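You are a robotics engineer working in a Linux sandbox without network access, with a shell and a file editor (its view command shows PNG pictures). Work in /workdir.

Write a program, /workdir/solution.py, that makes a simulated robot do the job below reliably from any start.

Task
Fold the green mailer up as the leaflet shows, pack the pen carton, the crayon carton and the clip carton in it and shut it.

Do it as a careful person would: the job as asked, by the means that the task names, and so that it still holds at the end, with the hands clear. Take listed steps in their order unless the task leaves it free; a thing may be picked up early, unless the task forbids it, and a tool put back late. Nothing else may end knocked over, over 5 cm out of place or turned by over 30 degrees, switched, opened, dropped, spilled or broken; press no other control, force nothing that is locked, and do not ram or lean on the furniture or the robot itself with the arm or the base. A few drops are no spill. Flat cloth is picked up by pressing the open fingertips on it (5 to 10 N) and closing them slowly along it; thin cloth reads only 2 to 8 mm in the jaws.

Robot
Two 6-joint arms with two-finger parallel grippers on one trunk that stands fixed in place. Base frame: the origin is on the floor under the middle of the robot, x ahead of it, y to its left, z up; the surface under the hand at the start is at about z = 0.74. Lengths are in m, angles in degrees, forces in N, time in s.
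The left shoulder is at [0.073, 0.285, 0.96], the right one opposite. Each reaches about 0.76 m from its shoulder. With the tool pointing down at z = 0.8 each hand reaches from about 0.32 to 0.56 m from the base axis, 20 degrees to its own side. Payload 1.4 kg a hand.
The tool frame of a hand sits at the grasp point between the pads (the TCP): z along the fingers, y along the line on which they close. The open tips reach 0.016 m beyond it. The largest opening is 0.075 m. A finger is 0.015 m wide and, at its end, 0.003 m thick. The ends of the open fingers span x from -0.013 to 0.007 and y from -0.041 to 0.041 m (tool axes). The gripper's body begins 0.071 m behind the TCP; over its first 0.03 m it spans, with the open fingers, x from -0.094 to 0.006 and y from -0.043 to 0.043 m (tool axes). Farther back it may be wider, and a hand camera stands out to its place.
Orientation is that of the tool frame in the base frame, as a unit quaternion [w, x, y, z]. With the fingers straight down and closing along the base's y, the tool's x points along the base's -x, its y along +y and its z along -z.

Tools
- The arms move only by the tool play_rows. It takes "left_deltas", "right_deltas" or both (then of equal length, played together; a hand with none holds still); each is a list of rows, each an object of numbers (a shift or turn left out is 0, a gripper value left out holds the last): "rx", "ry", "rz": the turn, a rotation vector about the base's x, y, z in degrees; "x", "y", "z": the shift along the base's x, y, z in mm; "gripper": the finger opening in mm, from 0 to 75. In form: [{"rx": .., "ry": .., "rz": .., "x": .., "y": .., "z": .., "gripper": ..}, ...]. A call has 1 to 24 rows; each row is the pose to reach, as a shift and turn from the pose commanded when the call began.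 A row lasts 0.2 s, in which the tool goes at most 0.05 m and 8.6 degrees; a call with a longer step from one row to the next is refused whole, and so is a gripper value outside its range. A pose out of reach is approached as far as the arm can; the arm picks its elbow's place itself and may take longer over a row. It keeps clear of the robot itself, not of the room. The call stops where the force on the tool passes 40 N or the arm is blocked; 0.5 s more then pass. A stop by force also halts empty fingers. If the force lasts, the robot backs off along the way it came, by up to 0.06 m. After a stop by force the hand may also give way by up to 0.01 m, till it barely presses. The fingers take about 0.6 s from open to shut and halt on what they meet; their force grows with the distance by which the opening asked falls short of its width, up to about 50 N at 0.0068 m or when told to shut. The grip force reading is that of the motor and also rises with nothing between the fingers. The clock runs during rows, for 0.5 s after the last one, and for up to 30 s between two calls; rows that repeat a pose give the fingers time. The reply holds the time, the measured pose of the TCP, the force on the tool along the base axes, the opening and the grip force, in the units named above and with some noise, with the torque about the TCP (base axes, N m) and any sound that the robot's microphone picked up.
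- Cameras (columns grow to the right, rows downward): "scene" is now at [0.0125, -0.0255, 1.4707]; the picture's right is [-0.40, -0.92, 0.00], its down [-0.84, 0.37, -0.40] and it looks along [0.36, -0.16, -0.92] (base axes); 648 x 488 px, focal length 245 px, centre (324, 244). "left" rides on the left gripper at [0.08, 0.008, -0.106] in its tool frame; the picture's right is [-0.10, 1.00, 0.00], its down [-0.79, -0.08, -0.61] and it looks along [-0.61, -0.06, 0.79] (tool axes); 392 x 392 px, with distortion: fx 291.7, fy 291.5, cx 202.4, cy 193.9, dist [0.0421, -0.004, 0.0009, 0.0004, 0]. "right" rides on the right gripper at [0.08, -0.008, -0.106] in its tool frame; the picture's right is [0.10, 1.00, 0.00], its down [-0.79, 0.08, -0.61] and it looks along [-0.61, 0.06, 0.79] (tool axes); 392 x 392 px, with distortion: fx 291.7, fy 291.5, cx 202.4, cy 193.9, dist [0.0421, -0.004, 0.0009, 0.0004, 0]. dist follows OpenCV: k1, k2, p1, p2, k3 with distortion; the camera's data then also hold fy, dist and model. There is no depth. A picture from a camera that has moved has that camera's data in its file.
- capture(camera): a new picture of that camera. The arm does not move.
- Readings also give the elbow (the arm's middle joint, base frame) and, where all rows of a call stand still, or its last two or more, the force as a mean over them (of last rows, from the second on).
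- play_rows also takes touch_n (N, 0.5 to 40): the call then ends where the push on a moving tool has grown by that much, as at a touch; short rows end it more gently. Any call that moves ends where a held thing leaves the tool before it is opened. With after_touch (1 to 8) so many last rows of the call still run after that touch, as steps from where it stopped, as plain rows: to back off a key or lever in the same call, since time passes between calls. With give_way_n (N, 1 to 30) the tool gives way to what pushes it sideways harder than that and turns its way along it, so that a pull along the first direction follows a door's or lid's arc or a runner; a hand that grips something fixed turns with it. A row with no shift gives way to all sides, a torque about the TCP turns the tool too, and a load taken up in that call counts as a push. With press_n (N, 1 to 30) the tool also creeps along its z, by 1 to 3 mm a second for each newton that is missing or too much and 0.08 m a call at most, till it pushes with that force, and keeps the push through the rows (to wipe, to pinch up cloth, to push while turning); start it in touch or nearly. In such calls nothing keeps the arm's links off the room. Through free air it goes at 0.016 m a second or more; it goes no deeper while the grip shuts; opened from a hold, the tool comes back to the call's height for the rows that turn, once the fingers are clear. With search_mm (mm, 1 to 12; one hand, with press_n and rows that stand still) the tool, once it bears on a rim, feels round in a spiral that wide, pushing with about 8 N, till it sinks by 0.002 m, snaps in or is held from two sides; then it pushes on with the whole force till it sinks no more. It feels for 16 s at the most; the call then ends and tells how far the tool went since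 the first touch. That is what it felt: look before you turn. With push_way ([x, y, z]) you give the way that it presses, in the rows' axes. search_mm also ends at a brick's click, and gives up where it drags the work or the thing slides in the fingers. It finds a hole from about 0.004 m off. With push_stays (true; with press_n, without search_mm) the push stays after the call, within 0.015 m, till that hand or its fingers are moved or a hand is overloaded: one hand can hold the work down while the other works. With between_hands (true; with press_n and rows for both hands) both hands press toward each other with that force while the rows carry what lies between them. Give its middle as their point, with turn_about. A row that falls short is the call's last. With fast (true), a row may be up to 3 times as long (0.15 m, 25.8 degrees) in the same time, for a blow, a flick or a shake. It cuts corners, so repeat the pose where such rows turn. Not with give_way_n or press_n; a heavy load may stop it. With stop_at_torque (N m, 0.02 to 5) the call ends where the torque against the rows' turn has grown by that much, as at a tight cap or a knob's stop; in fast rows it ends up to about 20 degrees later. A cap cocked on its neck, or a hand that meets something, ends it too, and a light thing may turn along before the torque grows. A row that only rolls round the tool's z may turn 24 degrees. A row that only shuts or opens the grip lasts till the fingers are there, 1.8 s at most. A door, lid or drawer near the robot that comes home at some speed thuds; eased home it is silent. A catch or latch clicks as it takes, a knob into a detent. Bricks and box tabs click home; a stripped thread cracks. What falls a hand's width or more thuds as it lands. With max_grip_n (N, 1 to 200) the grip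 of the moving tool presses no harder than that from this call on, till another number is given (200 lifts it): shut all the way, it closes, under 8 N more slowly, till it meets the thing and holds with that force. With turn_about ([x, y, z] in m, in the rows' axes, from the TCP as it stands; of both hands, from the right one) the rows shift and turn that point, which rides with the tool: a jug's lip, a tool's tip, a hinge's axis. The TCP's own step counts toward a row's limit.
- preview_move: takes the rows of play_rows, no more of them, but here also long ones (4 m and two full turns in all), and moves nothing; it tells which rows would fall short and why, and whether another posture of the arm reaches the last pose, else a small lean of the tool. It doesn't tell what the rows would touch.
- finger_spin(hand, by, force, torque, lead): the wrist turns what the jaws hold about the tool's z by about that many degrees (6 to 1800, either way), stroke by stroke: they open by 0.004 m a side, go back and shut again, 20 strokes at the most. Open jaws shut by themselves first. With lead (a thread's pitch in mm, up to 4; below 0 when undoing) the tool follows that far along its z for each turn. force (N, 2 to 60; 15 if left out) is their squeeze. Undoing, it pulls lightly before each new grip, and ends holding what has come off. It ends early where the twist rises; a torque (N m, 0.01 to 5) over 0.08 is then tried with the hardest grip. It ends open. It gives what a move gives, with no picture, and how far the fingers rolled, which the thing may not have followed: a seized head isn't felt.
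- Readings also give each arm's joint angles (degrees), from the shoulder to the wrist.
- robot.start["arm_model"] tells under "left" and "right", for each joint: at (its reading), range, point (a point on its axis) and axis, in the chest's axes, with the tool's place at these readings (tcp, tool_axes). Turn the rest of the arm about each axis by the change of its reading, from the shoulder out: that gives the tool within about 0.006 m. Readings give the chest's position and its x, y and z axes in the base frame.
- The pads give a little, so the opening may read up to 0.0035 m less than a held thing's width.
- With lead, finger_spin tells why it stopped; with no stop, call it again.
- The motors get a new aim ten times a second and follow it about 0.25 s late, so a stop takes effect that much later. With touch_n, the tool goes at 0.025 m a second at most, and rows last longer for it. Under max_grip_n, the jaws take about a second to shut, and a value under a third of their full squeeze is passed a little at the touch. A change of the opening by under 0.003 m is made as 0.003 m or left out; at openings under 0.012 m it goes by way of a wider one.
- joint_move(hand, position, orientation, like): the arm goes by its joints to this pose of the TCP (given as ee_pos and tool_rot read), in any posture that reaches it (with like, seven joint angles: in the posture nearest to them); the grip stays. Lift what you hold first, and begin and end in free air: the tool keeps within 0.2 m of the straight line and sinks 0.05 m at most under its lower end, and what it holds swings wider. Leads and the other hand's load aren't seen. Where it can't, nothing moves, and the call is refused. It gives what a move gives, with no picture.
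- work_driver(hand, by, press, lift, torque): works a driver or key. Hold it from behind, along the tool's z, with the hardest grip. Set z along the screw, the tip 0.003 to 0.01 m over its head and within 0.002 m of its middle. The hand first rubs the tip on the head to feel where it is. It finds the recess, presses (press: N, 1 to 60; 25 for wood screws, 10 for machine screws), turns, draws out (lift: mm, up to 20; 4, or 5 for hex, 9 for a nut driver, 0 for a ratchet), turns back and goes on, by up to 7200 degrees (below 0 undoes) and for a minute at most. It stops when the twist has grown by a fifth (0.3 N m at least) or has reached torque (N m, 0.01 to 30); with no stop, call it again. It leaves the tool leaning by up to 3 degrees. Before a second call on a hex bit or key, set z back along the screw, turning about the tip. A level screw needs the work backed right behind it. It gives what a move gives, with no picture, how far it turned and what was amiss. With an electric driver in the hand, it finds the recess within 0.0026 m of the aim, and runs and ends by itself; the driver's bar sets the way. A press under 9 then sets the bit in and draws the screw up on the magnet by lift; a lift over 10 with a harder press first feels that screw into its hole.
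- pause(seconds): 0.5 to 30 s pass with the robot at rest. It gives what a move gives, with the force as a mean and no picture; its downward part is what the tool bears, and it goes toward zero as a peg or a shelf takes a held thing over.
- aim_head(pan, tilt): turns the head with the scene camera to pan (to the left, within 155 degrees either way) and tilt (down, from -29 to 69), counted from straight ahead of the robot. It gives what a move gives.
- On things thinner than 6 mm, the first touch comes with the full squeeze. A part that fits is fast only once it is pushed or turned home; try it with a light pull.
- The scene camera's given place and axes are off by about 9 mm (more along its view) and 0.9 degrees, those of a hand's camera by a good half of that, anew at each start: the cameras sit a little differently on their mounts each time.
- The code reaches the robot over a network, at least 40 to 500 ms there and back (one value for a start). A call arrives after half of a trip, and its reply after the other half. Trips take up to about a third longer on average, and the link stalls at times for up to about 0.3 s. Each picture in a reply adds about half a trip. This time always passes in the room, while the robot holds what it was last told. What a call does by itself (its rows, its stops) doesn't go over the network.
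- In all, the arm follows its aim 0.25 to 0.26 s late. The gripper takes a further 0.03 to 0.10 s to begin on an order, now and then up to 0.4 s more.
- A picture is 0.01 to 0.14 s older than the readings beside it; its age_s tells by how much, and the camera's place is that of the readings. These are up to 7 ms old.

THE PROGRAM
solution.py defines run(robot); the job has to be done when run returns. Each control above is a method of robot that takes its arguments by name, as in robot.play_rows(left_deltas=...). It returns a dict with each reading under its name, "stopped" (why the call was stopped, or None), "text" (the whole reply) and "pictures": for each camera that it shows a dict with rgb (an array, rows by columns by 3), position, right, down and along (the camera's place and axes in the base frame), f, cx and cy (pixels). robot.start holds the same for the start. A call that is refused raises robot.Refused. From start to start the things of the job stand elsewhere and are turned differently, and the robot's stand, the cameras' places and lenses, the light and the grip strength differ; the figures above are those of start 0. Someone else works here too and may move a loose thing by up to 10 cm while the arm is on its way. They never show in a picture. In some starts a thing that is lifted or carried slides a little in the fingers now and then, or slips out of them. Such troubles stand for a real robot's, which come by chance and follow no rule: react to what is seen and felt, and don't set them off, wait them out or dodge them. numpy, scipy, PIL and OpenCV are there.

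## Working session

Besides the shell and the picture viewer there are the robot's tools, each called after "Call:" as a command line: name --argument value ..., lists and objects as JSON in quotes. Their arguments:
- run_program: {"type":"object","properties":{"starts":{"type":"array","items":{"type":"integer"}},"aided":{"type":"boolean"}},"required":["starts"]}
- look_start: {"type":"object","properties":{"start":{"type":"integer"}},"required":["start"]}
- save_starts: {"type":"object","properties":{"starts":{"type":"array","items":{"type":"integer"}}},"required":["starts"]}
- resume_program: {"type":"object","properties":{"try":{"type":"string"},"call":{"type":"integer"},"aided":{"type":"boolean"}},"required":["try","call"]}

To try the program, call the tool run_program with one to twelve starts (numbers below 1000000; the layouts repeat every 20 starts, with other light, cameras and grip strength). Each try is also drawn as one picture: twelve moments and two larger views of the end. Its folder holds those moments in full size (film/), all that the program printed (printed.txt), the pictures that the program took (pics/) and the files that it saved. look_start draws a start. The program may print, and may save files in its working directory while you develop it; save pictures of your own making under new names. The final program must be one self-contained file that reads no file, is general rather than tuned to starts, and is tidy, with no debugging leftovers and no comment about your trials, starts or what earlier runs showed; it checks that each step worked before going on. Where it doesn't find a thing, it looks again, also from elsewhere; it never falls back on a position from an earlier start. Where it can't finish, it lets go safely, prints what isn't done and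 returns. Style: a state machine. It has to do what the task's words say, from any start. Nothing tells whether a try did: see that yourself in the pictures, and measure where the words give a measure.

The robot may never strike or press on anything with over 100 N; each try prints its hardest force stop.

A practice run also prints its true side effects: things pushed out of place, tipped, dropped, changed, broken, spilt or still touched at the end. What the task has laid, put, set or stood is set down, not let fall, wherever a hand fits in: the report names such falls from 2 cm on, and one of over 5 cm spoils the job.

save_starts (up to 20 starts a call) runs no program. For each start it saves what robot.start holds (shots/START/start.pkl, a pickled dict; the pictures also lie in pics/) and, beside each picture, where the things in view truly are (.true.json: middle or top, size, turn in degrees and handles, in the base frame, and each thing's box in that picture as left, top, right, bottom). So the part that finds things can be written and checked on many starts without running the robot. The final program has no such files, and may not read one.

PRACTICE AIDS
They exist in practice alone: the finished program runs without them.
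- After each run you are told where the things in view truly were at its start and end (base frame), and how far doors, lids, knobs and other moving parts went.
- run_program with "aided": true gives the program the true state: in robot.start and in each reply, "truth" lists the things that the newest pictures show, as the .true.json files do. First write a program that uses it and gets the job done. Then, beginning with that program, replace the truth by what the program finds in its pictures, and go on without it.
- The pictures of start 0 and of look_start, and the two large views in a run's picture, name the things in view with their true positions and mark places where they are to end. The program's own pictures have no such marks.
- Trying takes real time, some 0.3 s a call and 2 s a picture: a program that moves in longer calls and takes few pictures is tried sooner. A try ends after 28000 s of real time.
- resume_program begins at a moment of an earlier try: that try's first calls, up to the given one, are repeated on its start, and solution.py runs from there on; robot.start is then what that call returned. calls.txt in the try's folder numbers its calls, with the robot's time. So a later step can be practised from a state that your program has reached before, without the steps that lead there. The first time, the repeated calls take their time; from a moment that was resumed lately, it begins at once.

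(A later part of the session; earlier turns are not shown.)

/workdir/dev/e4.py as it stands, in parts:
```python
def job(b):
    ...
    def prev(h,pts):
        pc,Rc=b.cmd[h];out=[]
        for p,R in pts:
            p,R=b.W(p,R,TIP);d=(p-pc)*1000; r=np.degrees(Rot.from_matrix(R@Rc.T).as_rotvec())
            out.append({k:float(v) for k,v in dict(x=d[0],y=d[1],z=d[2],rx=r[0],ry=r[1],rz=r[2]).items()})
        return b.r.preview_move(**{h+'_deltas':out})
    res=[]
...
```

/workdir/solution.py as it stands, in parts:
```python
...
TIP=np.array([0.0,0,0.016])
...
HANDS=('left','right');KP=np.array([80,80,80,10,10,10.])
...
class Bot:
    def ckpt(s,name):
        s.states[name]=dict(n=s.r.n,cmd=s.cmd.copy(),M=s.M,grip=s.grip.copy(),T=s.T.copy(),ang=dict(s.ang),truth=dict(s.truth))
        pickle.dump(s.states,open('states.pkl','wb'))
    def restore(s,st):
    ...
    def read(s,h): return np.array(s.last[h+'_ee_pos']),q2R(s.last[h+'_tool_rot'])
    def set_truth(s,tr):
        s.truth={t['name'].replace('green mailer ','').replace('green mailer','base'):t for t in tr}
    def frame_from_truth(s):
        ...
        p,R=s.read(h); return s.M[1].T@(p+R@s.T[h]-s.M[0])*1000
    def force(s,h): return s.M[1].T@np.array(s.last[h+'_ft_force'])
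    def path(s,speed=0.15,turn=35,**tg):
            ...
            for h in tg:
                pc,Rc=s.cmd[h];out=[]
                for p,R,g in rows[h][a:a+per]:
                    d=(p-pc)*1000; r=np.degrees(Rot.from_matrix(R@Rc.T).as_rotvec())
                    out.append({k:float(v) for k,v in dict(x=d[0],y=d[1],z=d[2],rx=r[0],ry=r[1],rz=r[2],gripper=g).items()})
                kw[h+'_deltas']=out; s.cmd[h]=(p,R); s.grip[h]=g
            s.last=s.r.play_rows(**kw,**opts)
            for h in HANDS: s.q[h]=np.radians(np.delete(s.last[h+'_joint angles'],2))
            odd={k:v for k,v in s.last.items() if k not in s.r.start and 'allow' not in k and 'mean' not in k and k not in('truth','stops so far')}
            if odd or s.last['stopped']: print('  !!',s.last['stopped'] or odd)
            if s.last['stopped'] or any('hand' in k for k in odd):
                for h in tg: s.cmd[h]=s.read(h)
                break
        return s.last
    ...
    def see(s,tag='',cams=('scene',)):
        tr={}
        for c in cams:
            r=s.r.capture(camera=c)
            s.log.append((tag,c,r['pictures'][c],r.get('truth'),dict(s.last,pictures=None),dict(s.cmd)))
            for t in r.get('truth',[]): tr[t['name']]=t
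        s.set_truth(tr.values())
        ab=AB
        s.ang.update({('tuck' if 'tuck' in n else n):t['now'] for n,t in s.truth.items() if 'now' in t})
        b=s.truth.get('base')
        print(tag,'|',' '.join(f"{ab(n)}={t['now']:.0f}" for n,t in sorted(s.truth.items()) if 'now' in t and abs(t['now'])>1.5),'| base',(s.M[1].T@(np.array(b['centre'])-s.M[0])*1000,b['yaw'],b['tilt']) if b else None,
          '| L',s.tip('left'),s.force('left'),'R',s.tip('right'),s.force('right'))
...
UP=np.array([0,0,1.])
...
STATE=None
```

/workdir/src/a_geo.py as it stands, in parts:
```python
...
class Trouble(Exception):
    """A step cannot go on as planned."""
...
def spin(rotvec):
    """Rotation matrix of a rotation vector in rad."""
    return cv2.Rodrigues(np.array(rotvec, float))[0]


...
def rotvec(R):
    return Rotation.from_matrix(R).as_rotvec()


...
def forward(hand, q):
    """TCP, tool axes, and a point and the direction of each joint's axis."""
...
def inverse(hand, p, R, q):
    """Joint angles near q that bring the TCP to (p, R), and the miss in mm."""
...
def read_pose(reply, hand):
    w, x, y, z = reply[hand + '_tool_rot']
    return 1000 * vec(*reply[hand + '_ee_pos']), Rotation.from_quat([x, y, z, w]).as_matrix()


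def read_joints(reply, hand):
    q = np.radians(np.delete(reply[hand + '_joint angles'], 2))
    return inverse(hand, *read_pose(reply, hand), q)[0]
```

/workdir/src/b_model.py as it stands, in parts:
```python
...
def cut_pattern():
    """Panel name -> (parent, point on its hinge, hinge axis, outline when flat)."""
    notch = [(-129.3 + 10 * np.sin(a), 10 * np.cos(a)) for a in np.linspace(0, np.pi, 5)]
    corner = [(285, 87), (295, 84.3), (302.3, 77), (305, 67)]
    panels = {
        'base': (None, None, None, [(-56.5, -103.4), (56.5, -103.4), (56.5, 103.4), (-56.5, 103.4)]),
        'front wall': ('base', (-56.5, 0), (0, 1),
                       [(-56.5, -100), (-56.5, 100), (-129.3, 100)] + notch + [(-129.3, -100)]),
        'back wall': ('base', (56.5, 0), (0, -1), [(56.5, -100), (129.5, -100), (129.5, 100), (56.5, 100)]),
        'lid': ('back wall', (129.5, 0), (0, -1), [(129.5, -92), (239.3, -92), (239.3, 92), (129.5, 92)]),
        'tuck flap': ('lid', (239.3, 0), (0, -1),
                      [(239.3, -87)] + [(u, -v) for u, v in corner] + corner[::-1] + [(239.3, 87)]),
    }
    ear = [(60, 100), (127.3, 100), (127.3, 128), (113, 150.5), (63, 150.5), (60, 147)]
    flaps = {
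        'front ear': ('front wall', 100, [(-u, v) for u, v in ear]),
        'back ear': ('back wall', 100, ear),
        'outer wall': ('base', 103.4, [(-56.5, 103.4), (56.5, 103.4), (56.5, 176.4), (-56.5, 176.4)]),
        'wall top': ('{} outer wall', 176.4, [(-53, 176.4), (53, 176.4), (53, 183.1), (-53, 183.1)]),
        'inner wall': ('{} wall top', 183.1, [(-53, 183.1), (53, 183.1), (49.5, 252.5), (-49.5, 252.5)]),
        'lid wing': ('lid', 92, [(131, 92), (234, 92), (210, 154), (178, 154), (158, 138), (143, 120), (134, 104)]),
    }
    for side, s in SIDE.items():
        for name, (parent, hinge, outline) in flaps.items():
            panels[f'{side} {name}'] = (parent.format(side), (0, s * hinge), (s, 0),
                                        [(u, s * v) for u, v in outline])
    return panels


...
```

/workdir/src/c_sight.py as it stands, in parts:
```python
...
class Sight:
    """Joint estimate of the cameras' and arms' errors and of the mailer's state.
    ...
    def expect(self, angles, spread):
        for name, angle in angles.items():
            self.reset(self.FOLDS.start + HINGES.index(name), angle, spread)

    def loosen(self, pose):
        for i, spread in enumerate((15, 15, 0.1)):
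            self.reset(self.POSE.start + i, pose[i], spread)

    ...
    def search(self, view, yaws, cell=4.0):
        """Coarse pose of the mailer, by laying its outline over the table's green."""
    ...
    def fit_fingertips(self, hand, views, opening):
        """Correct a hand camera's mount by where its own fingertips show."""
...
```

```bash
cd /workdir; python3 - <<'E'
s=open('src/b_model.py').read()
s=s.replace("ear = [(60, 100), (127.3, 100), (127.3, 128), (113, 150.5), (63, 150.5), (60, 147)]","ear = [(59.5, 100), (126.7, 100), (126.7, 126.5), (111.3, 150.8), (62.5, 150.8), (59.5, 147)]")
s=s.replace("[(-56.5, 103.4), (56.5, 103.4), (56.5, 176.4), (-56.5, 176.4)]","[(-57.3, 103.4), (57.3, 103.4), (57.3, 176.4), (-57.3, 176.4)]")
s=s.replace("(49.5, 252.5), (-49.5, 252.5)","(49.7, 252), (-49.7, 252)")
s=s.replace("[(131, 92), (234, 92), (210, 154), (178, 154), (158, 138), (143, 120), (134, 104)]","[(132, 92), (233, 92), (210, 154.5), (178.5, 154.5), (158, 138), (143, 120), (135, 104)]")
open('src/b_model.py','w').write(s)
E
cat > src/d_hands.py <<'E'
# -------------------------------------------------------------------- moving

class Goal:
    """Where a fingertip is to be (mailer frame), and the force it is to exert.

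    finger: 0 for the point between the tips, +1 or -1 for the pad of the finger
    on that side of the tool's y.
    """

    def __init__(self, tip, axes, grip, finger=0, force=(0, 0, 0)):
        self.tip, self.axes, self.grip = vec(*tip), axes, grip
        self.finger, self.force = finger, vec(*force)


class Arm:
    """What one arm was last told: q without, and cmd with the give of its joints."""

    def __init__(self, hand, reply):
        self.hand, self.grip = hand, 1000 * reply[hand + '_gripper_width']
        self.restart(reply)

    def restart(self, reply):
        self.q = read_joints(reply, self.hand)
        self.cmd = read_pose(reply, self.hand)
        self.force, self.drag = np.zeros(3), np.zeros(6)

    def order(self, q, push):
        """Joint command that reaches q against friction and the joint torques push."""
        self.drag = np.clip(self.drag + (q - self.q) / np.radians(0.25), -1, 1)
        self.q = q
        return np.clip(q + self.drag * JOINT_DRAG + push / JOINT_STIFFNESS, JOINT_MIN, JOINT_MAX)


class Hands:
    """Both arms, moved in the mailer's frame with the calibration applied."""
    ROW_S = 0.2
    MAX_GIVE = 27.0

    def __init__(self, robot, sight):
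        self.robot, self.sight, self.reply = robot, sight, robot.start
        self.arms = {hand: Arm(hand, robot.start) for hand in HANDS}
        self.sounds = []

    def joints(self):
        return {hand: read_joints(self.reply, hand) for hand in HANDS}

    def frame(self):
        return vec(*self.sight.pose[:2], TABLE_Z), spin(UP * self.sight.pose[2])

    def tool(self, hand, planned=False):
        """The TCP and the tool's axes in the mailer's frame."""
        q = self.arms[hand].q if planned else read_joints(self.reply, hand)
        p, R = forward(hand, q + self.sight.offsets(hand))[:2]
        origin, axes = self.frame()
        return axes.T @ (p - origin), axes.T @ R

    def tip(self, hand, finger=0):
        p, R = self.tool(hand)
        return p + R @ (TIP + vec(0, finger * self.opening(hand) / 2, 0))

    def opening(self, hand):
        return 1000 * self.reply[hand + '_gripper_width']

    def solve(self, hand, tip, R, point, q):
        origin, axes = self.frame()
        offsets = self.sight.offsets(hand)
        q, miss = inverse(hand, origin + axes @ (tip - R @ point), axes @ R, q + offsets)
        if miss > 3:
            raise Trouble(f'the {hand} hand cannot reach {np.round(tip)}: {np.degrees(q).round()}')
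        return q - offsets

    def posture(self, hand, goal):
        point = TIP + vec(0, goal.finger * goal.grip / 2, 0)
        seed = np.radians([20, 35, 85, 60, 90, 0])
        return self.solve(hand, goal.tip, goal.axes, point, seed)

    def torques(self, hand, q, point, force):
        """Joint torques of a force at this point of the tool, limited by the arm's give."""
        p, R, points, axes = forward(hand, q)
        J = np.cross(axes, p + R @ point - points)
        push = J @ self.frame()[1] @ force
        give = abs((J.T @ (push / JOINT_STIFFNESS))[2])
        return push * min(1, self.MAX_GIVE / max(give, 1e-6))

    @staticmethod
    def fractions(count, last):
        """Shares of a leg at which its rows lie; the last leg ends gently."""
        shares = list(np.arange(1, count + 1) / count)
        return shares[:-1] + [1 - 0.4 / count, 1 - 0.1 / count, 1] if last and count > 1 else shares

    def move(self, speed=120, rate=30, options=None, **paths):
        """Straight legs through the goals; both hands' legs run in step."""
        paths = {h: [g] if isinstance(g, Goal) else g for h, g in paths.items()}
        legs = len(next(iter(paths.values())))
        saved = {h: dict(vars(self.arms[h])) for h in paths}
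        rows = {h: [] for h in paths}
        try:
            for k in range(legs):
                starts, count = {}, 1
                for hand, goals in paths.items():
                    goal, arm = goals[k], self.arms[hand]
                    p, R = self.tool(hand, planned=True)
                    tip = p + R @ (TIP + vec(0, goal.finger * arm.grip / 2, 0))
                    swing = rotvec(goal.axes @ R.T)
                    starts[hand] = tip, R, swing, arm.grip, arm.force
                    count = max(count, np.linalg.norm(goal.tip - tip) / speed / self.ROW_S,
                                np.degrees(np.linalg.norm(swing)) / rate / self.ROW_S,
                                np.linalg.norm(goal.force - arm.force) / 6)
                for t in self.fractions(int(np.ceil(count - 0.05)), k == legs - 1):
                    for hand, goals in paths.items():
                        goal, arm = goals[k], self.arms[hand]
                        tip, R, swing, grip, force = starts[hand]
                        arm.grip, arm.force = grip + t * (goal.grip - grip), force + t * (goal.force - force)
                        point = TIP + vec(0, goal.finger * arm.grip / 2, 0)
                        q = self.solve(hand, tip + t * (goal.tip - tip), spin(swing * t) @ R, point, arm.q)
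                        rows[hand].append((arm.order(q, self.torques(hand, q, point, arm.force)), arm.grip))
        except Trouble:
            for hand in paths:
                vars(self.arms[hand]).update(saved[hand])
            raise
        return self.play(rows, options)

    def swing(self, **paths):
        """Through free air to the goals, by the shortest way of the joints."""
        paths = {h: [g] if isinstance(g, Goal) else g for h, g in paths.items()}
        targets = {h: [self.posture(h, goal) for goal in goals] for h, goals in paths.items()}
        legs = len(next(iter(paths.values())))
        rows = {h: [] for h in paths}
        for k in range(legs):
            starts, count = {h: self.arms[h].q for h in paths}, 1
            for hand in paths:
                poses = [forward(hand, q)[:2] for q in np.linspace(starts[hand], targets[hand][k], 7)]
                count = max(count, *(6 * self.step_size(a, b) / 0.85 for a, b in zip(poses, poses[1:])))
            for t in self.fractions(int(np.ceil(count)), k == legs - 1):
                for hand in paths:
                    arm = self.arms[hand]
                    arm.grip, arm.force = paths[hand][k].grip, np.zeros(3)
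                    q = starts[hand] + t * (targets[hand][k] - starts[hand])
                    rows[hand].append((arm.order(q, 0), arm.grip))
        return self.play(rows)

    @staticmethod
    def step_size(a, b):
        """A step between two poses as a share of the longest row allowed."""
        return max(np.linalg.norm(b[0] - a[0]) / 47, np.degrees(np.linalg.norm(rotvec(b[1] @ a[1].T))) / 8.2)

    def play(self, rows, options=None):
        """Play rows of (joint command, opening). False if the robot broke them off."""
        poses, last = {h: [] for h in rows}, {h: self.arms[h].cmd for h in rows}
        for row in zip(*rows.values()):
            ends = {h: forward(h, q)[:2] for h, (q, _) in zip(rows, row)}
            parts = max(1, int(np.ceil(max(self.step_size(last[h], ends[h]) for h in rows))))
            for h, (_, grip) in zip(rows, row):
                (p, R), swing = last[h], rotvec(ends[h][1] @ last[h][1].T)
                poses[h] += [(p + t * (ends[h][0] - p), spin(swing * t) @ R, grip)
                             for t in np.arange(1, parts + 1) / parts]
            last = ends
        total = len(next(iter(poses.values())))
        for chunk in np.array_split(np.arange(total), int(np.ceil(total / 24))):
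            deltas = {}
            for hand in rows:
                arm, deltas[hand + '_deltas'] = self.arms[hand], []
                for p, R, grip in (poses[hand][i] for i in chunk):
                    values = np.r_[p - arm.cmd[0], np.degrees(rotvec(R @ arm.cmd[1].T)), np.clip(grip, 0, 75)]
                    deltas[hand + '_deltas'].append(
                        dict(zip(('x', 'y', 'z', 'rx', 'ry', 'rz', 'gripper'), values.tolist())))
                arm.cmd = poses[hand][chunk[-1]][:2]
            self.reply = self.robot.play_rows(**deltas, **(options or {}))
            self.sounds += [str(v) for k, v in self.reply.items() if 'sound' in k or 'heard' in k]
            if self.reply['stopped'] or any('out of reach' in key for key in self.reply):
                for hand in rows:
                    self.arms[hand].restart(self.reply)
                return False
        return True


E
cat > src/e_steps.py <<'E'
# ------------------------------------------------------------------- the job

def mirrored(hand, u, out, z):
    """A point `out` mm from the middle line toward this hand's side."""
    return vec(u, SIDE[hand] * out, z)


def lean(hand, yaw, ahead, inward):
    """Tool axes as given for the right hand, mirrored for the left one."""
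    return aim(-SIDE[hand] * yaw, ahead, -SIDE[hand] * inward)


def rest_angle(bent):
    """Where a crease springs back to after it was bent this far."""
    return np.sign(bent) * 0.575 * max(abs(bent) - 12, 0)


class Job:
    def __init__(self, robot):
        self.robot = robot
        self.sight = Sight(robot.start)
        self.hands = Hands(robot, self.sight)

    def picture(self, camera):
        picture = self.robot.capture(camera=camera)['pictures'][camera]
        return self.sight.view(camera, picture, self.hands.joints())

    def look(self, cameras=('scene',), expect=None, spread=8):
        self.sight.loosen(self.sight.pose.copy())
        self.sight.expect(expect or {}, spread)
        return self.sight.fit([self.picture(c) for c in cameras])

    def park(self):
        self.hands.swing(**{h: Goal(mirrored(h, -40, 260, 170), lean(h, 70, 0, 30), 75) for h in HANDS})

    def survey(self):
        self.sight.loosen((330, -40, 0))
        self.hands.reply = self.robot.aim_head(pan=0, tilt=62)
        self.hands.swing(**{h: Goal(mirrored(h, -40, 330, 200), lean(h, 70, 0, 20), 75) for h in HANDS})
        view = self.picture('scene')
        score, pose = self.sight.search(view, np.radians(np.arange(-32, 33, 4)))
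        self.sight.loosen(pose)
        self.sight.fit([view])

    def calibrate(self):
        stations = [((-20, 190, 150), (0, 0, 15)), ((130, 130, 70), (0, 25, 10)), ((10, 230, 60), (0, 0, 10)),
                    ((0, 130, 120), (0, 10, 50)), ((30, 150, 90), (-70, 0, 45)), ((-60, 130, 60), (90, 10, 10)),
                    ((0, 150, 70), (80, 10, 30))]
        shots = []
        for place, tilt in stations:
            self.hands.swing(**{h: Goal(mirrored(h, *place), lean(h, *tilt), 75) for h in HANDS})
            shots.append([self.picture(h) for h in HANDS])
        for k, hand in enumerate(HANDS):
            self.sight.fit_fingertips(hand, [views[k] for views in shots], self.hands.opening(hand))
        self.sight.fit(shots[0], (30, 25, 20, 14, 10, 7, 5, 4, 3))
        for views in shots[1:]:
            self.sight.fit(views)

    def hold(self, hand, u, out, tilt, force=22):
        axes = lean(hand, *tilt)
        self.hands.swing(**{hand: Goal(mirrored(hand, u, out, 110), axes, 0)})
        self.hands.move(**{hand: [Goal(mirrored(hand, u, out, 20), axes, 0), Goal(mirrored(hand, u, out, 8), axes, 0),
                                  Goal(mirrored(hand, u, out, 3), axes, 0),
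                                  Goal(mirrored(hand, u, out, 3), axes, 0, force=-force * UP)]})

    def lift(self, hand, height=110):
        p, R = self.hands.tool(hand, planned=True)
        tip, grip = p + R @ TIP, self.hands.arms[hand].grip
        self.hands.move(**{hand: [Goal(tip, R, grip), Goal(tip + 8 * UP, R, grip), Goal((*tip[:2], height), R, grip)]})

    def peel(self, hand, edge, inward, length, axes, grip, top=45, push=5.5):
        edge, d = vec(*edge, 0), vec(*inward, 0)
        finger = -int(np.sign(axes[:, 1] @ d))

        def at(tip, force=(0, 0, 0)):
            return Goal(tip, axes, grip, finger, force)
        self.hands.move(**{hand: [at(edge - 12 * d + 40 * UP), at(edge - 9 * d + 12 * UP), at(edge - 8 * d + 4 * UP),
                                  at(edge - 8 * d, -3 * UP), at(edge - 8 * d, -3 * UP)]
                           + [at(edge, push * d - 3 * UP)] * 3})
        self.note('engaged', hand, finger)
        path = []
        for t in np.radians(np.arange(7.5, top + 1, 7.5)):
            out, up = -d * np.cos(t) + UP * np.sin(t), d * np.sin(t) + UP * np.cos(t)
            path.append(at(edge + length * d + length * out, -push * out + 2 * up))
        self.hands.move(**{hand: path})
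        self.note('peeled', hand, finger)
        self.hands.move(**{hand: [at(path[-1].tip), at(edge - 15 * d + path[-1].tip[2] * UP)]}, speed=80)


E
cat > dev/harness.py <<'E'
import pickle
np.set_printoptions(precision=1,suppress=True,linewidth=170)
class Count:
    def __init__(s,r): s.r=r;s.n=0;s.start=r.start;s.Refused=r.Refused;s.truth={};s.log=[]
    def __getattr__(s,k):
        def f(**kw):
            s.n+=1;r=getattr(s.r,k)(**kw)
            if k=='capture':
                for t in r.get('truth',[]): s.truth[t['name'].replace('green mailer ','')]=t
            elif k!='preview_move':
                s.truth={}
                odd={a:b for a,b in r.items() if a not in s.start and 'allow' not in a and 'mean' not in a and a not in('truth','stops so far','stopped','text','pictures')}
                if odd: print('  !!',s.n,str(odd)[:230])
            return r
        return f
AB=lambda n:''.join(w[0] for w in n.split()) if n!='lid' else 'lid'
class Dev(Job):
    states={};shots=[];verbose=True
    def ckpt(s,name):
        d={k:v for k,v in vars(s).items() if k not in('robot','sight','hands')}
        s.states[name]=pickle.dumps(dict(n=s.robot.n,sight=vars(s.sight),arms={h:vars(a) for h,a in s.hands.arms.items()},reply=dict(s.hands.reply,pictures=None,truth=None),job=d))
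        pickle.dump(s.states,open('states.pkl','wb'))
    def picture(s,c):
        r=s.robot.capture(camera=c);p=r['pictures'][c];j=s.hands.joints()
        s.shots.append(dict(n=s.robot.n,name=c,pic=p,joints=j,truth=r.get('truth'),x=s.sight.x.copy(),cov=s.sight.cov.copy(),mount=s.sight.mount,grip={h:s.hands.opening(h) for h in HANDS}))
        return s.sight.view(c,p,j)
    def tr(s): return {n:t['now'] for n,t in s.robot.truth.items() if 'now' in t}
    def tline(s):
        b=s.robot.truth.get('green mailer')
        return ' '.join(f'{AB(n)}={a:.0f}' for n,a in sorted(s.tr().items()) if abs(a)>1.5)+(f" @{b['centre'][0]*1000:.0f},{b['centre'][1]*1000:.0f},{b['yaw']+90:.0f}"+(f" tilt{b['tilt']}" if b['tilt'] else '') if b else '')
    def note(s,tag,hand,finger=0,cams=None):
        if not s.verbose: return
        for c in cams or (hand,): s.picture(c)
        print(tag,s.tline(),'|',hand[0],s.hands.tip(hand,finger),s.hands.frame()[1].T@s.hands.reply[hand+'_ft_force'],f'g{s.hands.opening(hand):.0f}')
    def tlook(s,tag,cams=('scene',)):
        "pose from the pictures, angles from the truth"
        V=[s.picture(c) for c in cams];s.sight.expect(s.tr(),0.5);s.sight.loosen(s.sight.pose.copy());f=s.sight.fit(V,(20,14,10,7,5,4,3,3))
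        print(tag,s.tline(),'| est',s.sight.pose*[1,1,57.3],round(f,2))
def run(robot):
    r=Count(robot)
    if STATE:
        d=pickle.loads(STATE);r.n=d['n'];r.start=d['reply']
        j=Dev.__new__(Dev);j.robot=r;j.sight=Sight.__new__(Sight);vars(j.sight).update(d['sight']);j.hands=Hands(r,j.sight);vars(j).update(d['job'])
        for h in HANDS: vars(j.hands.arms[h]).update(d['arms'][h])
    else: j=Dev(r)
    try: job(j)
    except Trouble as e: print('TROUBLE',e)
    finally: pickle.dump(j.shots,open('shots.pkl','wb'))
E
cat > dev/mk2.py <<'E'
import sys,glob,pickle
a=sys.argv[1:]
src=''.join(open(f).read() for f in sorted(glob.glob('src/*.py'))+['dev/harness.py',f'dev/{a[0]}.py'])
st=None
if len(a)>1:
    run=glob.glob(f'runs/{a[1]}*')[0];st=pickle.load(open(run+'/states.pkl','rb'))[a[2]];print('resume',run.split('/')[1],pickle.loads(st)['n'])
open('solution.py','w').write(src+f'\nSTATE={st!r}\n')
E
cat > dev/x1.py <<'E'
def job(j):
    H=j.hands
    j.survey();j.calibrate();j.park();j.tlook('cal');j.ckpt('cal')
    j.hold('left',185,15,(80,30,20))
    H.swing(right=Goal((190,-165,80),lean('right',0,20,10),60,-1))
    j.tlook('held',('scene','right'));print(H.tip('left'),H.reply['left_ft_force'])
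    j.peel('right',(194,-154.5),(0,1),62,lean('right',0,20,10),60)
    j.tlook('set',('scene','right'));j.ckpt('wing')
E
python3 dev/mk2.py x1
```

```text
(no output)
```

Call:
run_program --starts '[8]' --aided true

```text
start 8: the program ran to its end; ended at 53 s after 39 calls; force stops 0; side effects: pen mailer lid is still touched; picture: runs/020_start8/film.png
truly, at the start (base frame, m): green mailer middle [0.373, -0.047, 0.741], turned -86.0 degrees; pen carton middle [0.566, 0.187, 0.748], turned -64.0 degrees; green mailer inside top [0.377, -0.047, 0.743], turned -86.0 degrees; crayon carton middle [0.404, 0.281, 0.748], turned -97.0 degrees; clip carton middle [0.422, -0.38, 0.749], turned -116.0 degrees; green mailer right front ear middle [0.291, -0.179, 0.741], turned to -0.0 degrees (shut 90.0, open 0.0); green mailer front wall middle [0.28, -0.054, 0.741], turned to 0.0 degrees (shut 90.0, open 0.0); green mailer right outer wall middle [0.383, -0.187, 0.741], turned to -0.0 degrees (shut 90.0, open 0.0); green mailer right wall top middle [0.386, -0.226, 0.741], turned to 0.0 degrees (shut 90.0, open 0.0); green mailer right inner wall middle [0.389, -0.265, 0.741], turned to 0.0 degrees (shut 90.0, open 0.0); green mailer right back ear middle [0.473, -0.165, 0.741], turned to 0.0 degrees (shut 90.0, open 0.0); green mailer back wall middle [0.466, -0.04, 0.741], turned to -0.0 degrees (shut 90.0, open 0.0); green mailer left front ear middle [0.272, 0.071, 0.741], turned to -0.0 degrees (shut 90.0, open 0.0); green mailer left outer wall middle [0.363, 0.093, 0.741], turned to -0.0 degrees (shut 90.0, open 0.0); green mailer right lid wing middle [0.565, -0.152, 0.741], turned to 0.0 degrees (shut 90.0, open 0.0); green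 mailer left back ear middle [0.455, 0.085, 0.741], turned to 0.0 degrees (shut 90.0, open 0.0)
truly, at the end (base frame, m): green mailer middle [0.372, -0.034, 0.742], turned -87.0 degrees; green mailer inside top [0.376, -0.033, 0.743], turned -87.0 degrees; clip carton middle [0.422, -0.38, 0.749], turned -116.0 degrees; green mailer lid middle [0.557, -0.023, 0.741], turned to 0.0 degrees (shut 90.0, open 0.0); green mailer right lid wing middle [0.563, -0.142, 0.745], turned to 7.1 degrees (shut 90.0, open 0.0); green mailer back wall middle [0.466, -0.028, 0.741], turned to -0.0 degrees (shut 90.0, open 0.0); green mailer tuck flap middle [0.644, -0.018, 0.742], turned to 0.0 degrees (shut 90.0, open 0.0); green mailer left lid wing middle [0.549, 0.096, 0.742], turned to 0.2 degrees (shut 90.0, open 0.0); green mailer right back ear middle [0.471, -0.153, 0.742], turned to 0.0 degrees (shut 90.0, open 0.0); green mailer left back ear middle [0.457, 0.097, 0.742], turned to 0.0 degrees (shut 90.0, open 0.0); green mailer right outer wall middle [0.38, -0.173, 0.742], turned to -0.0 degrees (shut 90.0, open 0.0); green mailer right wall top middle [0.383, -0.213, 0.742], turned to 0.0 degrees (shut 90.0, open 0.0); green mailer right inner wall middle [0.385, -0.252, 0.742], turned to 0.0 degrees (shut 90.0, open 0.0); green mailer left outer wall middle [0.365, 0.106, 0.742], turned to 0.0 degrees (shut 90.0, open 0.0); green mailer left wall top middle [0.362, 0.146, 0.742], turned to 0.0 degrees (shut 90.0, open 0.0); green mailer left inner wall middle [0.36, 0.185, 0.742], turned to 0.0 degrees (shut 90.0, open 0.0)
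truly, parts that move: green mailer right front ear turns from 90 (shut) to 0 (open) degrees: -0 at the start, -0 to -0 on the way, -0 at the end; green mailer front wall turns from 90 (shut) to 0 (open) degrees: 0 at the start, 0 to 0 on the way, 0 at the end; green mailer right outer wall turns from 90 (shut) to 0 (open) degrees: -0 at the start, -0 to -0 on the way, -0 at the end; green mailer right wall top turns from 90 (shut) to 0 (open) degrees: 0 at the start, 0 to 0 on the way, 0 at the end; green mailer right inner wall turns from 90 (shut) to 0 (open) degrees: 0 at the start, 0 to 0 on the way, 0 at the end; green mailer right back ear turns from 90 (shut) to 0 (open) degrees: 0 at the start, 0 to 0 on the way, 0 at the end; green mailer back wall turns from 90 (shut) to 0 (open) degrees: -0 at the start, -0 to -0 on the way, -0 at the end; green mailer left front ear turns from 90 (shut) to 0 (open) degrees: -0 at the start, -0 to -0 on the way, -0 at the end
cal  @373,-47,4 | est [365.4 -38.2   5.9] 0.99
held  @373,-47,4 | est [366.3 -38.1   6. ] 0.96
[182.8  16.9   3.4] [-2.4, 1.0, 5.6]
engaged  @373,-46,4 | r [ 191.9 -148.8    3.5] [-4.6 -6.1  4.7] g60
peeled rlw=26 @372,-34,3 | r [ 190.  -133.5   33.1] [ 1.  -4.4 -1.3] g60
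set rlw=7 @372,-34,3 | est [366.2 -24.4   5. ] 0.9
```

```bash
cd /workdir && ls src dev runs | head -100 && wc -l src/* dev/*.py
```

```text
dev:
calib0.pkl
calib0.py
e1.py
e2.py
e3.py
e4.py
e5.py
e6.py
e7.py
e8.py
geo.py
harness.py
k0.py
kin.py
lib0.py
lib1.py
lib2.py
mk.py
mk2.py
model.py
sheet.py
show.py
stages.py
t.py
true_poses.npy
viz.py
x1.py

runs:
002_start8
003_start8
004_start10
005_start8
006_start8
007_start8
008_start8
009_start8
010_start8
011_start13
012_start8
013_start8
014_start8
015_start8
016_start8
017_start8
018_start8
019_start13
019_start27
019_start3
019_start8
020_start8

src:
a_geo.py
b_model.py
c_sight.py
d_hands.py
e_steps.py
  109 src/a_geo.py
  140 src/b_model.py
  270 src/c_sight.py
  176 src/d_hands.py
   89 src/e_steps.py
   50 dev/calib0.py
   32 dev/e1.py
   28 dev/e2.py
   41 dev/e3.py
   24 dev/e4.py
   28 dev/e5.py
   33 dev/e6.py
   12 dev/e7.py
   18 dev/e8.py
   20 dev/geo.py
   48 dev/harness.py
   15 dev/k0.py
   38 dev/kin.py
   35 dev/lib0.py
  113 dev/lib1.py
  139 dev/lib2.py
    7 dev/mk.py
    7 dev/mk2.py
   32 dev/model.py
   16 dev/sheet.py
   22 dev/show.py
   27 dev/stages.py
   27 dev/t.py
   15 dev/viz.py
    8 dev/x1.py
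 1619 total
```

```bash
cd /workdir && cat src/a_geo.py src/b_model.py
```

```text
"""Fold the green mailer, pack the three cartons in it and shut it.

Lengths are in mm and angles in degrees, except joint angles (rad). Work is
planned in the mailer's frame: u from the front wall toward the lid, v to the
left, z up from the table.
"""
import cv2
import numpy as np
from scipy.ndimage import map_coordinates
from scipy.spatial.transform import Rotation

TABLE_Z = 740.0
HANDS = ('left', 'right')
SIDE = {'left': 1, 'right': -1}
OTHER = {'left': 'right', 'right': 'left'}
UP = np.array([0.0, 0.0, 1.0])


class Trouble(Exception):
    """A step cannot go on as planned."""


# ------------------------------------------------------------------ geometry

def vec(*values):
    return np.array(values, float)


def unit(v):
    return v / (np.linalg.norm(v, axis=-1, keepdims=True) + 1e-12)


def spin(rotvec):
    """Rotation matrix of a rotation vector in rad."""
    return cv2.Rodrigues(np.array(rotvec, float))[0]


def turn(*rotvec):
    """Rotation matrix of a rotation vector in degrees."""
    return spin(np.radians(rotvec))


def rotvec(R):
    return Rotation.from_matrix(R).as_rotvec()


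def aim(yaw=0.0, ahead=0.0, left=0.0):
    """Tool axes with the fingers down, yawed, then tipped toward +u and +v."""
    return turn(left, -ahead, 0) @ turn(0, 0, yaw) @ np.diag([-1.0, 1.0, -1.0])


def twist_about(axes, points):
    """Twists (shift, turn) of unit turns about these axes through these points."""
    return np.hstack([np.cross(points, axes), axes])


def twist_along(axes):
    return np.hstack([axes, np.zeros_like(axes)])


# ------------------------------------------------------------ arm kinematics

JOINT_AT = vec([0, 0, 0], [20, 0, 0], [20, 0, 264], [-40, 0, 509], [-40, 0, 583], [-40, 0, 618.3])
TCP_AT = vec(4, 0, 749.4)
JOINT_ZERO = np.radians([0, 0, 0, 0, 90, 0])
JOINT_MIN = np.radians([-148, -88, 2, -88, 2, -118])
JOINT_MAX = np.radians([173, 118, 175, 88, 178, 118])
JOINT_STIFFNESS = vec(80, 80, 80, 10, 10, 10) * 1000        # N mm / rad
JOINT_DRAG = np.radians([0.2, 0.62, 0.4, 0.27, 0.36, 0.25])  # lag due to friction
TIP = vec(0, 0, 16)


def forward(hand, q):
    """TCP, tool axes, and a point and the direction of each joint's axis."""
    s = -SIDE[hand]
    local = vec([0, 0, s], [0, 1, 0], [0, 1, 0], [0, 1, 0], [s, 0, 0], [0, 0, s])
    R, t = np.eye(3), vec(60, -300 * s, 960)
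    points, axes = [], []
    for at, axis, angle in zip(JOINT_AT, local, q - JOINT_ZERO):
        points.append(R @ at + t)
        axes.append(R @ axis)
        R = R @ spin(axis * angle)
        t = points[-1] - R @ at
    return R @ TCP_AT + t, R, np.array(points), np.array(axes)


def inverse(hand, p, R, q):
    """Joint angles near q that bring the TCP to (p, R), and the miss in mm."""
    for _ in range(40):
        p_now, R_now, points, axes = forward(hand, q)
        miss = np.r_[p - p_now, 200 * rotvec(R @ R_now.T)]
        if np.linalg.norm(miss) < 0.02:
            break
        J = np.vstack([np.cross(axes, p_now - points).T, 200 * axes.T])
        step = np.linalg.solve(J.T @ J + 100 * np.eye(6), J.T @ miss)
        q = np.clip(q + step * min(1, 0.4 / np.abs(step).max()), JOINT_MIN, JOINT_MAX)
    return q, np.linalg.norm(miss)


def read_pose(reply, hand):
    w, x, y, z = reply[hand + '_tool_rot']
    return 1000 * vec(*reply[hand + '_ee_pos']), Rotation.from_quat([x, y, z, w]).as_matrix()


def read_joints(reply, hand):
    q = np.radians(np.delete(reply[hand + '_joint angles'], 2))
    return inverse(hand, *read_pose(reply, hand), q)[0]


# ---------------------------------------------------------------- the mailer

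BOARD = 3.0


def cut_pattern():
    """Panel name -> (parent, point on its hinge, hinge axis, outline when flat)."""
    notch = [(-129.3 + 10 * np.sin(a), 10 * np.cos(a)) for a in np.linspace(0, np.pi, 5)]
    corner = [(285, 87), (295, 84.3), (302.3, 77), (305, 67)]
    panels = {
        'base': (None, None, None, [(-56.5, -103.4), (56.5, -103.4), (56.5, 103.4), (-56.5, 103.4)]),
        'front wall': ('base', (-56.5, 0), (0, 1),
                       [(-56.5, -100), (-56.5, 100), (-129.3, 100)] + notch + [(-129.3, -100)]),
        'back wall': ('base', (56.5, 0), (0, -1), [(56.5, -100), (129.5, -100), (129.5, 100), (56.5, 100)]),
        'lid': ('back wall', (129.5, 0), (0, -1), [(129.5, -92), (239.3, -92), (239.3, 92), (129.5, 92)]),
        'tuck flap': ('lid', (239.3, 0), (0, -1),
                      [(239.3, -87)] + [(u, -v) for u, v in corner] + corner[::-1] + [(239.3, 87)]),
    }
    ear = [(59.5, 100), (126.7, 100), (126.7, 126.5), (111.3, 150.8), (62.5, 150.8), (59.5, 147)]
    flaps = {
        'front ear': ('front wall', 100, [(-u, v) for u, v in ear]),
        'back ear': ('back wall', 100, ear),
        'outer wall': ('base', 103.4, [(-57.3, 103.4), (57.3, 103.4), (57.3, 176.4), (-57.3, 176.4)]),
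        'wall top': ('{} outer wall', 176.4, [(-53, 176.4), (53, 176.4), (53, 183.1), (-53, 183.1)]),
        'inner wall': ('{} wall top', 183.1, [(-53, 183.1), (53, 183.1), (49.7, 252), (-49.7, 252)]),
        'lid wing': ('lid', 92, [(132, 92), (233, 92), (210, 154.5), (178.5, 154.5), (158, 138), (143, 120), (135, 104)]),
    }
    for side, s in SIDE.items():
        for name, (parent, hinge, outline) in flaps.items():
            panels[f'{side} {name}'] = (parent.format(side), (0, s * hinge), (s, 0),
                                        [(u, s * v) for u, v in outline])
    return panels


PANELS = cut_pattern()
NAMES = list(PANELS)
HINGES = NAMES[1:]


def fold_frames(angles):
    """Panel name -> (R, t) from flat coordinates to the mailer's frame."""
    frames = {'base': (np.eye(3), np.zeros(3))}
    for name in HINGES:
        parent, point, axis, _ = PANELS[name]
        R, c = turn(*vec(*axis, 0) * angles.get(name, 0)), vec(*point, BOARD / 2)
        Rp, tp = frames[parent]
        frames[name] = (Rp @ R, Rp @ (c - R @ c) + tp)
    return frames


def ride(panel, angles, point, axes):
    """Where a pose fixed to a flat panel is at these hinge angles."""
    R, t = fold_frames(angles)[panel]
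    return R @ vec(*point) + t, R @ axes


def panel_map():
    """Index of the panel at each half millimetre of the flat blank, or -1."""
    image = np.full((1400, 1400), -1, np.int16)
    for i, name in enumerate(NAMES):
        cv2.fillPoly(image, [np.int32((np.array(PANELS[name][3]) * 2 + 700) * 16)], i, shift=4)
    return image


PANEL_MAP = panel_map()


def panel_at(points):
    cell = np.clip(np.round(points[..., :2] * 2 + 700), 0, 1399).astype(int)
    return PANEL_MAP[cell[..., 1], cell[..., 0]]


def outline_samples():
    """Points along all panel edges: panel index, place, outward direction."""
    rows = []
    for i, name in enumerate(NAMES):
        corners = np.array(PANELS[name][3], float)
        for a, b in zip(corners, np.roll(corners, -1, 0)):
            length = np.linalg.norm(b - a)
            along = (b - a) / length
            out = vec(along[1], -along[0])
            if panel_at((a + b) / 2 + out) == i:
                out = -out
            for s in np.arange(4, length - 3, 4) if length > 11 else []:
                p = a + along * s
                if not (abs(p[1]) > 250 and 16 < abs(p[0]) < 44):      # the tabs
                    rows.append([i, *p, BOARD / 2, *out, 0])
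    rows = np.array(rows)
    return rows[:, 0].astype(int), rows[:, 1:4], rows[:, 4:7]


def carriers():
    """For each panel, which hinges move it."""
    table = np.zeros((len(NAMES), len(HINGES)))
    for i, name in enumerate(NAMES):
        while name != 'base':
            table[i, HINGES.index(name)] = 1
            name = PANELS[name][0]
    return table


EDGE_PANEL, EDGE_POINT, EDGE_OUT = outline_samples()
CARRIERS = carriers()


class Shape:
    """The mailer at one pose (x, y, yaw in rad) and set of hinge angles."""

    def __init__(self, pose, angles):
        self.origin, self.axes = vec(pose[0], pose[1], TABLE_Z), spin(UP * pose[2])
        frames = fold_frames(angles)
        self.R = np.array([self.axes @ frames[n][0] for n in NAMES])
        self.t = np.array([self.axes @ frames[n][1] + self.origin for n in NAMES])

    def edges(self):
        """Edge points, their outward directions and their panels' normals."""
        R = self.R[EDGE_PANEL]
        return (np.einsum('nij,nj->ni', R, EDGE_POINT) + self.t[EDGE_PANEL],
                np.einsum('nij,nj->ni', R, EDGE_OUT), R[:, :, 2])

    def twists(self):
        """Twists of the three pose values and of the hinges (per degree)."""
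        axes = np.array([R @ vec(*PANELS[n][2], 0) for n, R in zip(HINGES, self.R[1:])])
        points = np.array([R @ vec(*PANELS[n][1], BOARD / 2) + t
                           for n, R, t in zip(HINGES, self.R[1:], self.t[1:])])
        pose = np.vstack([twist_along(np.eye(3)[:2]), twist_about(UP[None], self.origin[None])])
        return pose, np.radians(twist_about(axes, points))

    def hit(self, eye, rays):
        """Index of the first panel that each ray meets (or -1), and how far along."""
        first, reach = np.full(len(rays), -1), np.full(len(rays), np.inf)
        for i, (R, t) in enumerate(zip(self.R, self.t)):
            o, d = R.T @ (eye - t), rays @ R
            for face in (0, BOARD):
                k = (face - o[2]) / np.where(np.abs(d[:, 2]) < 1e-9, 1e-9, d[:, 2])
                met = (k > 0) & (k < reach) & (panel_at(o + k[:, None] * d) == i)
                first[met], reach[met] = i, k[met]
        return first, reach
```

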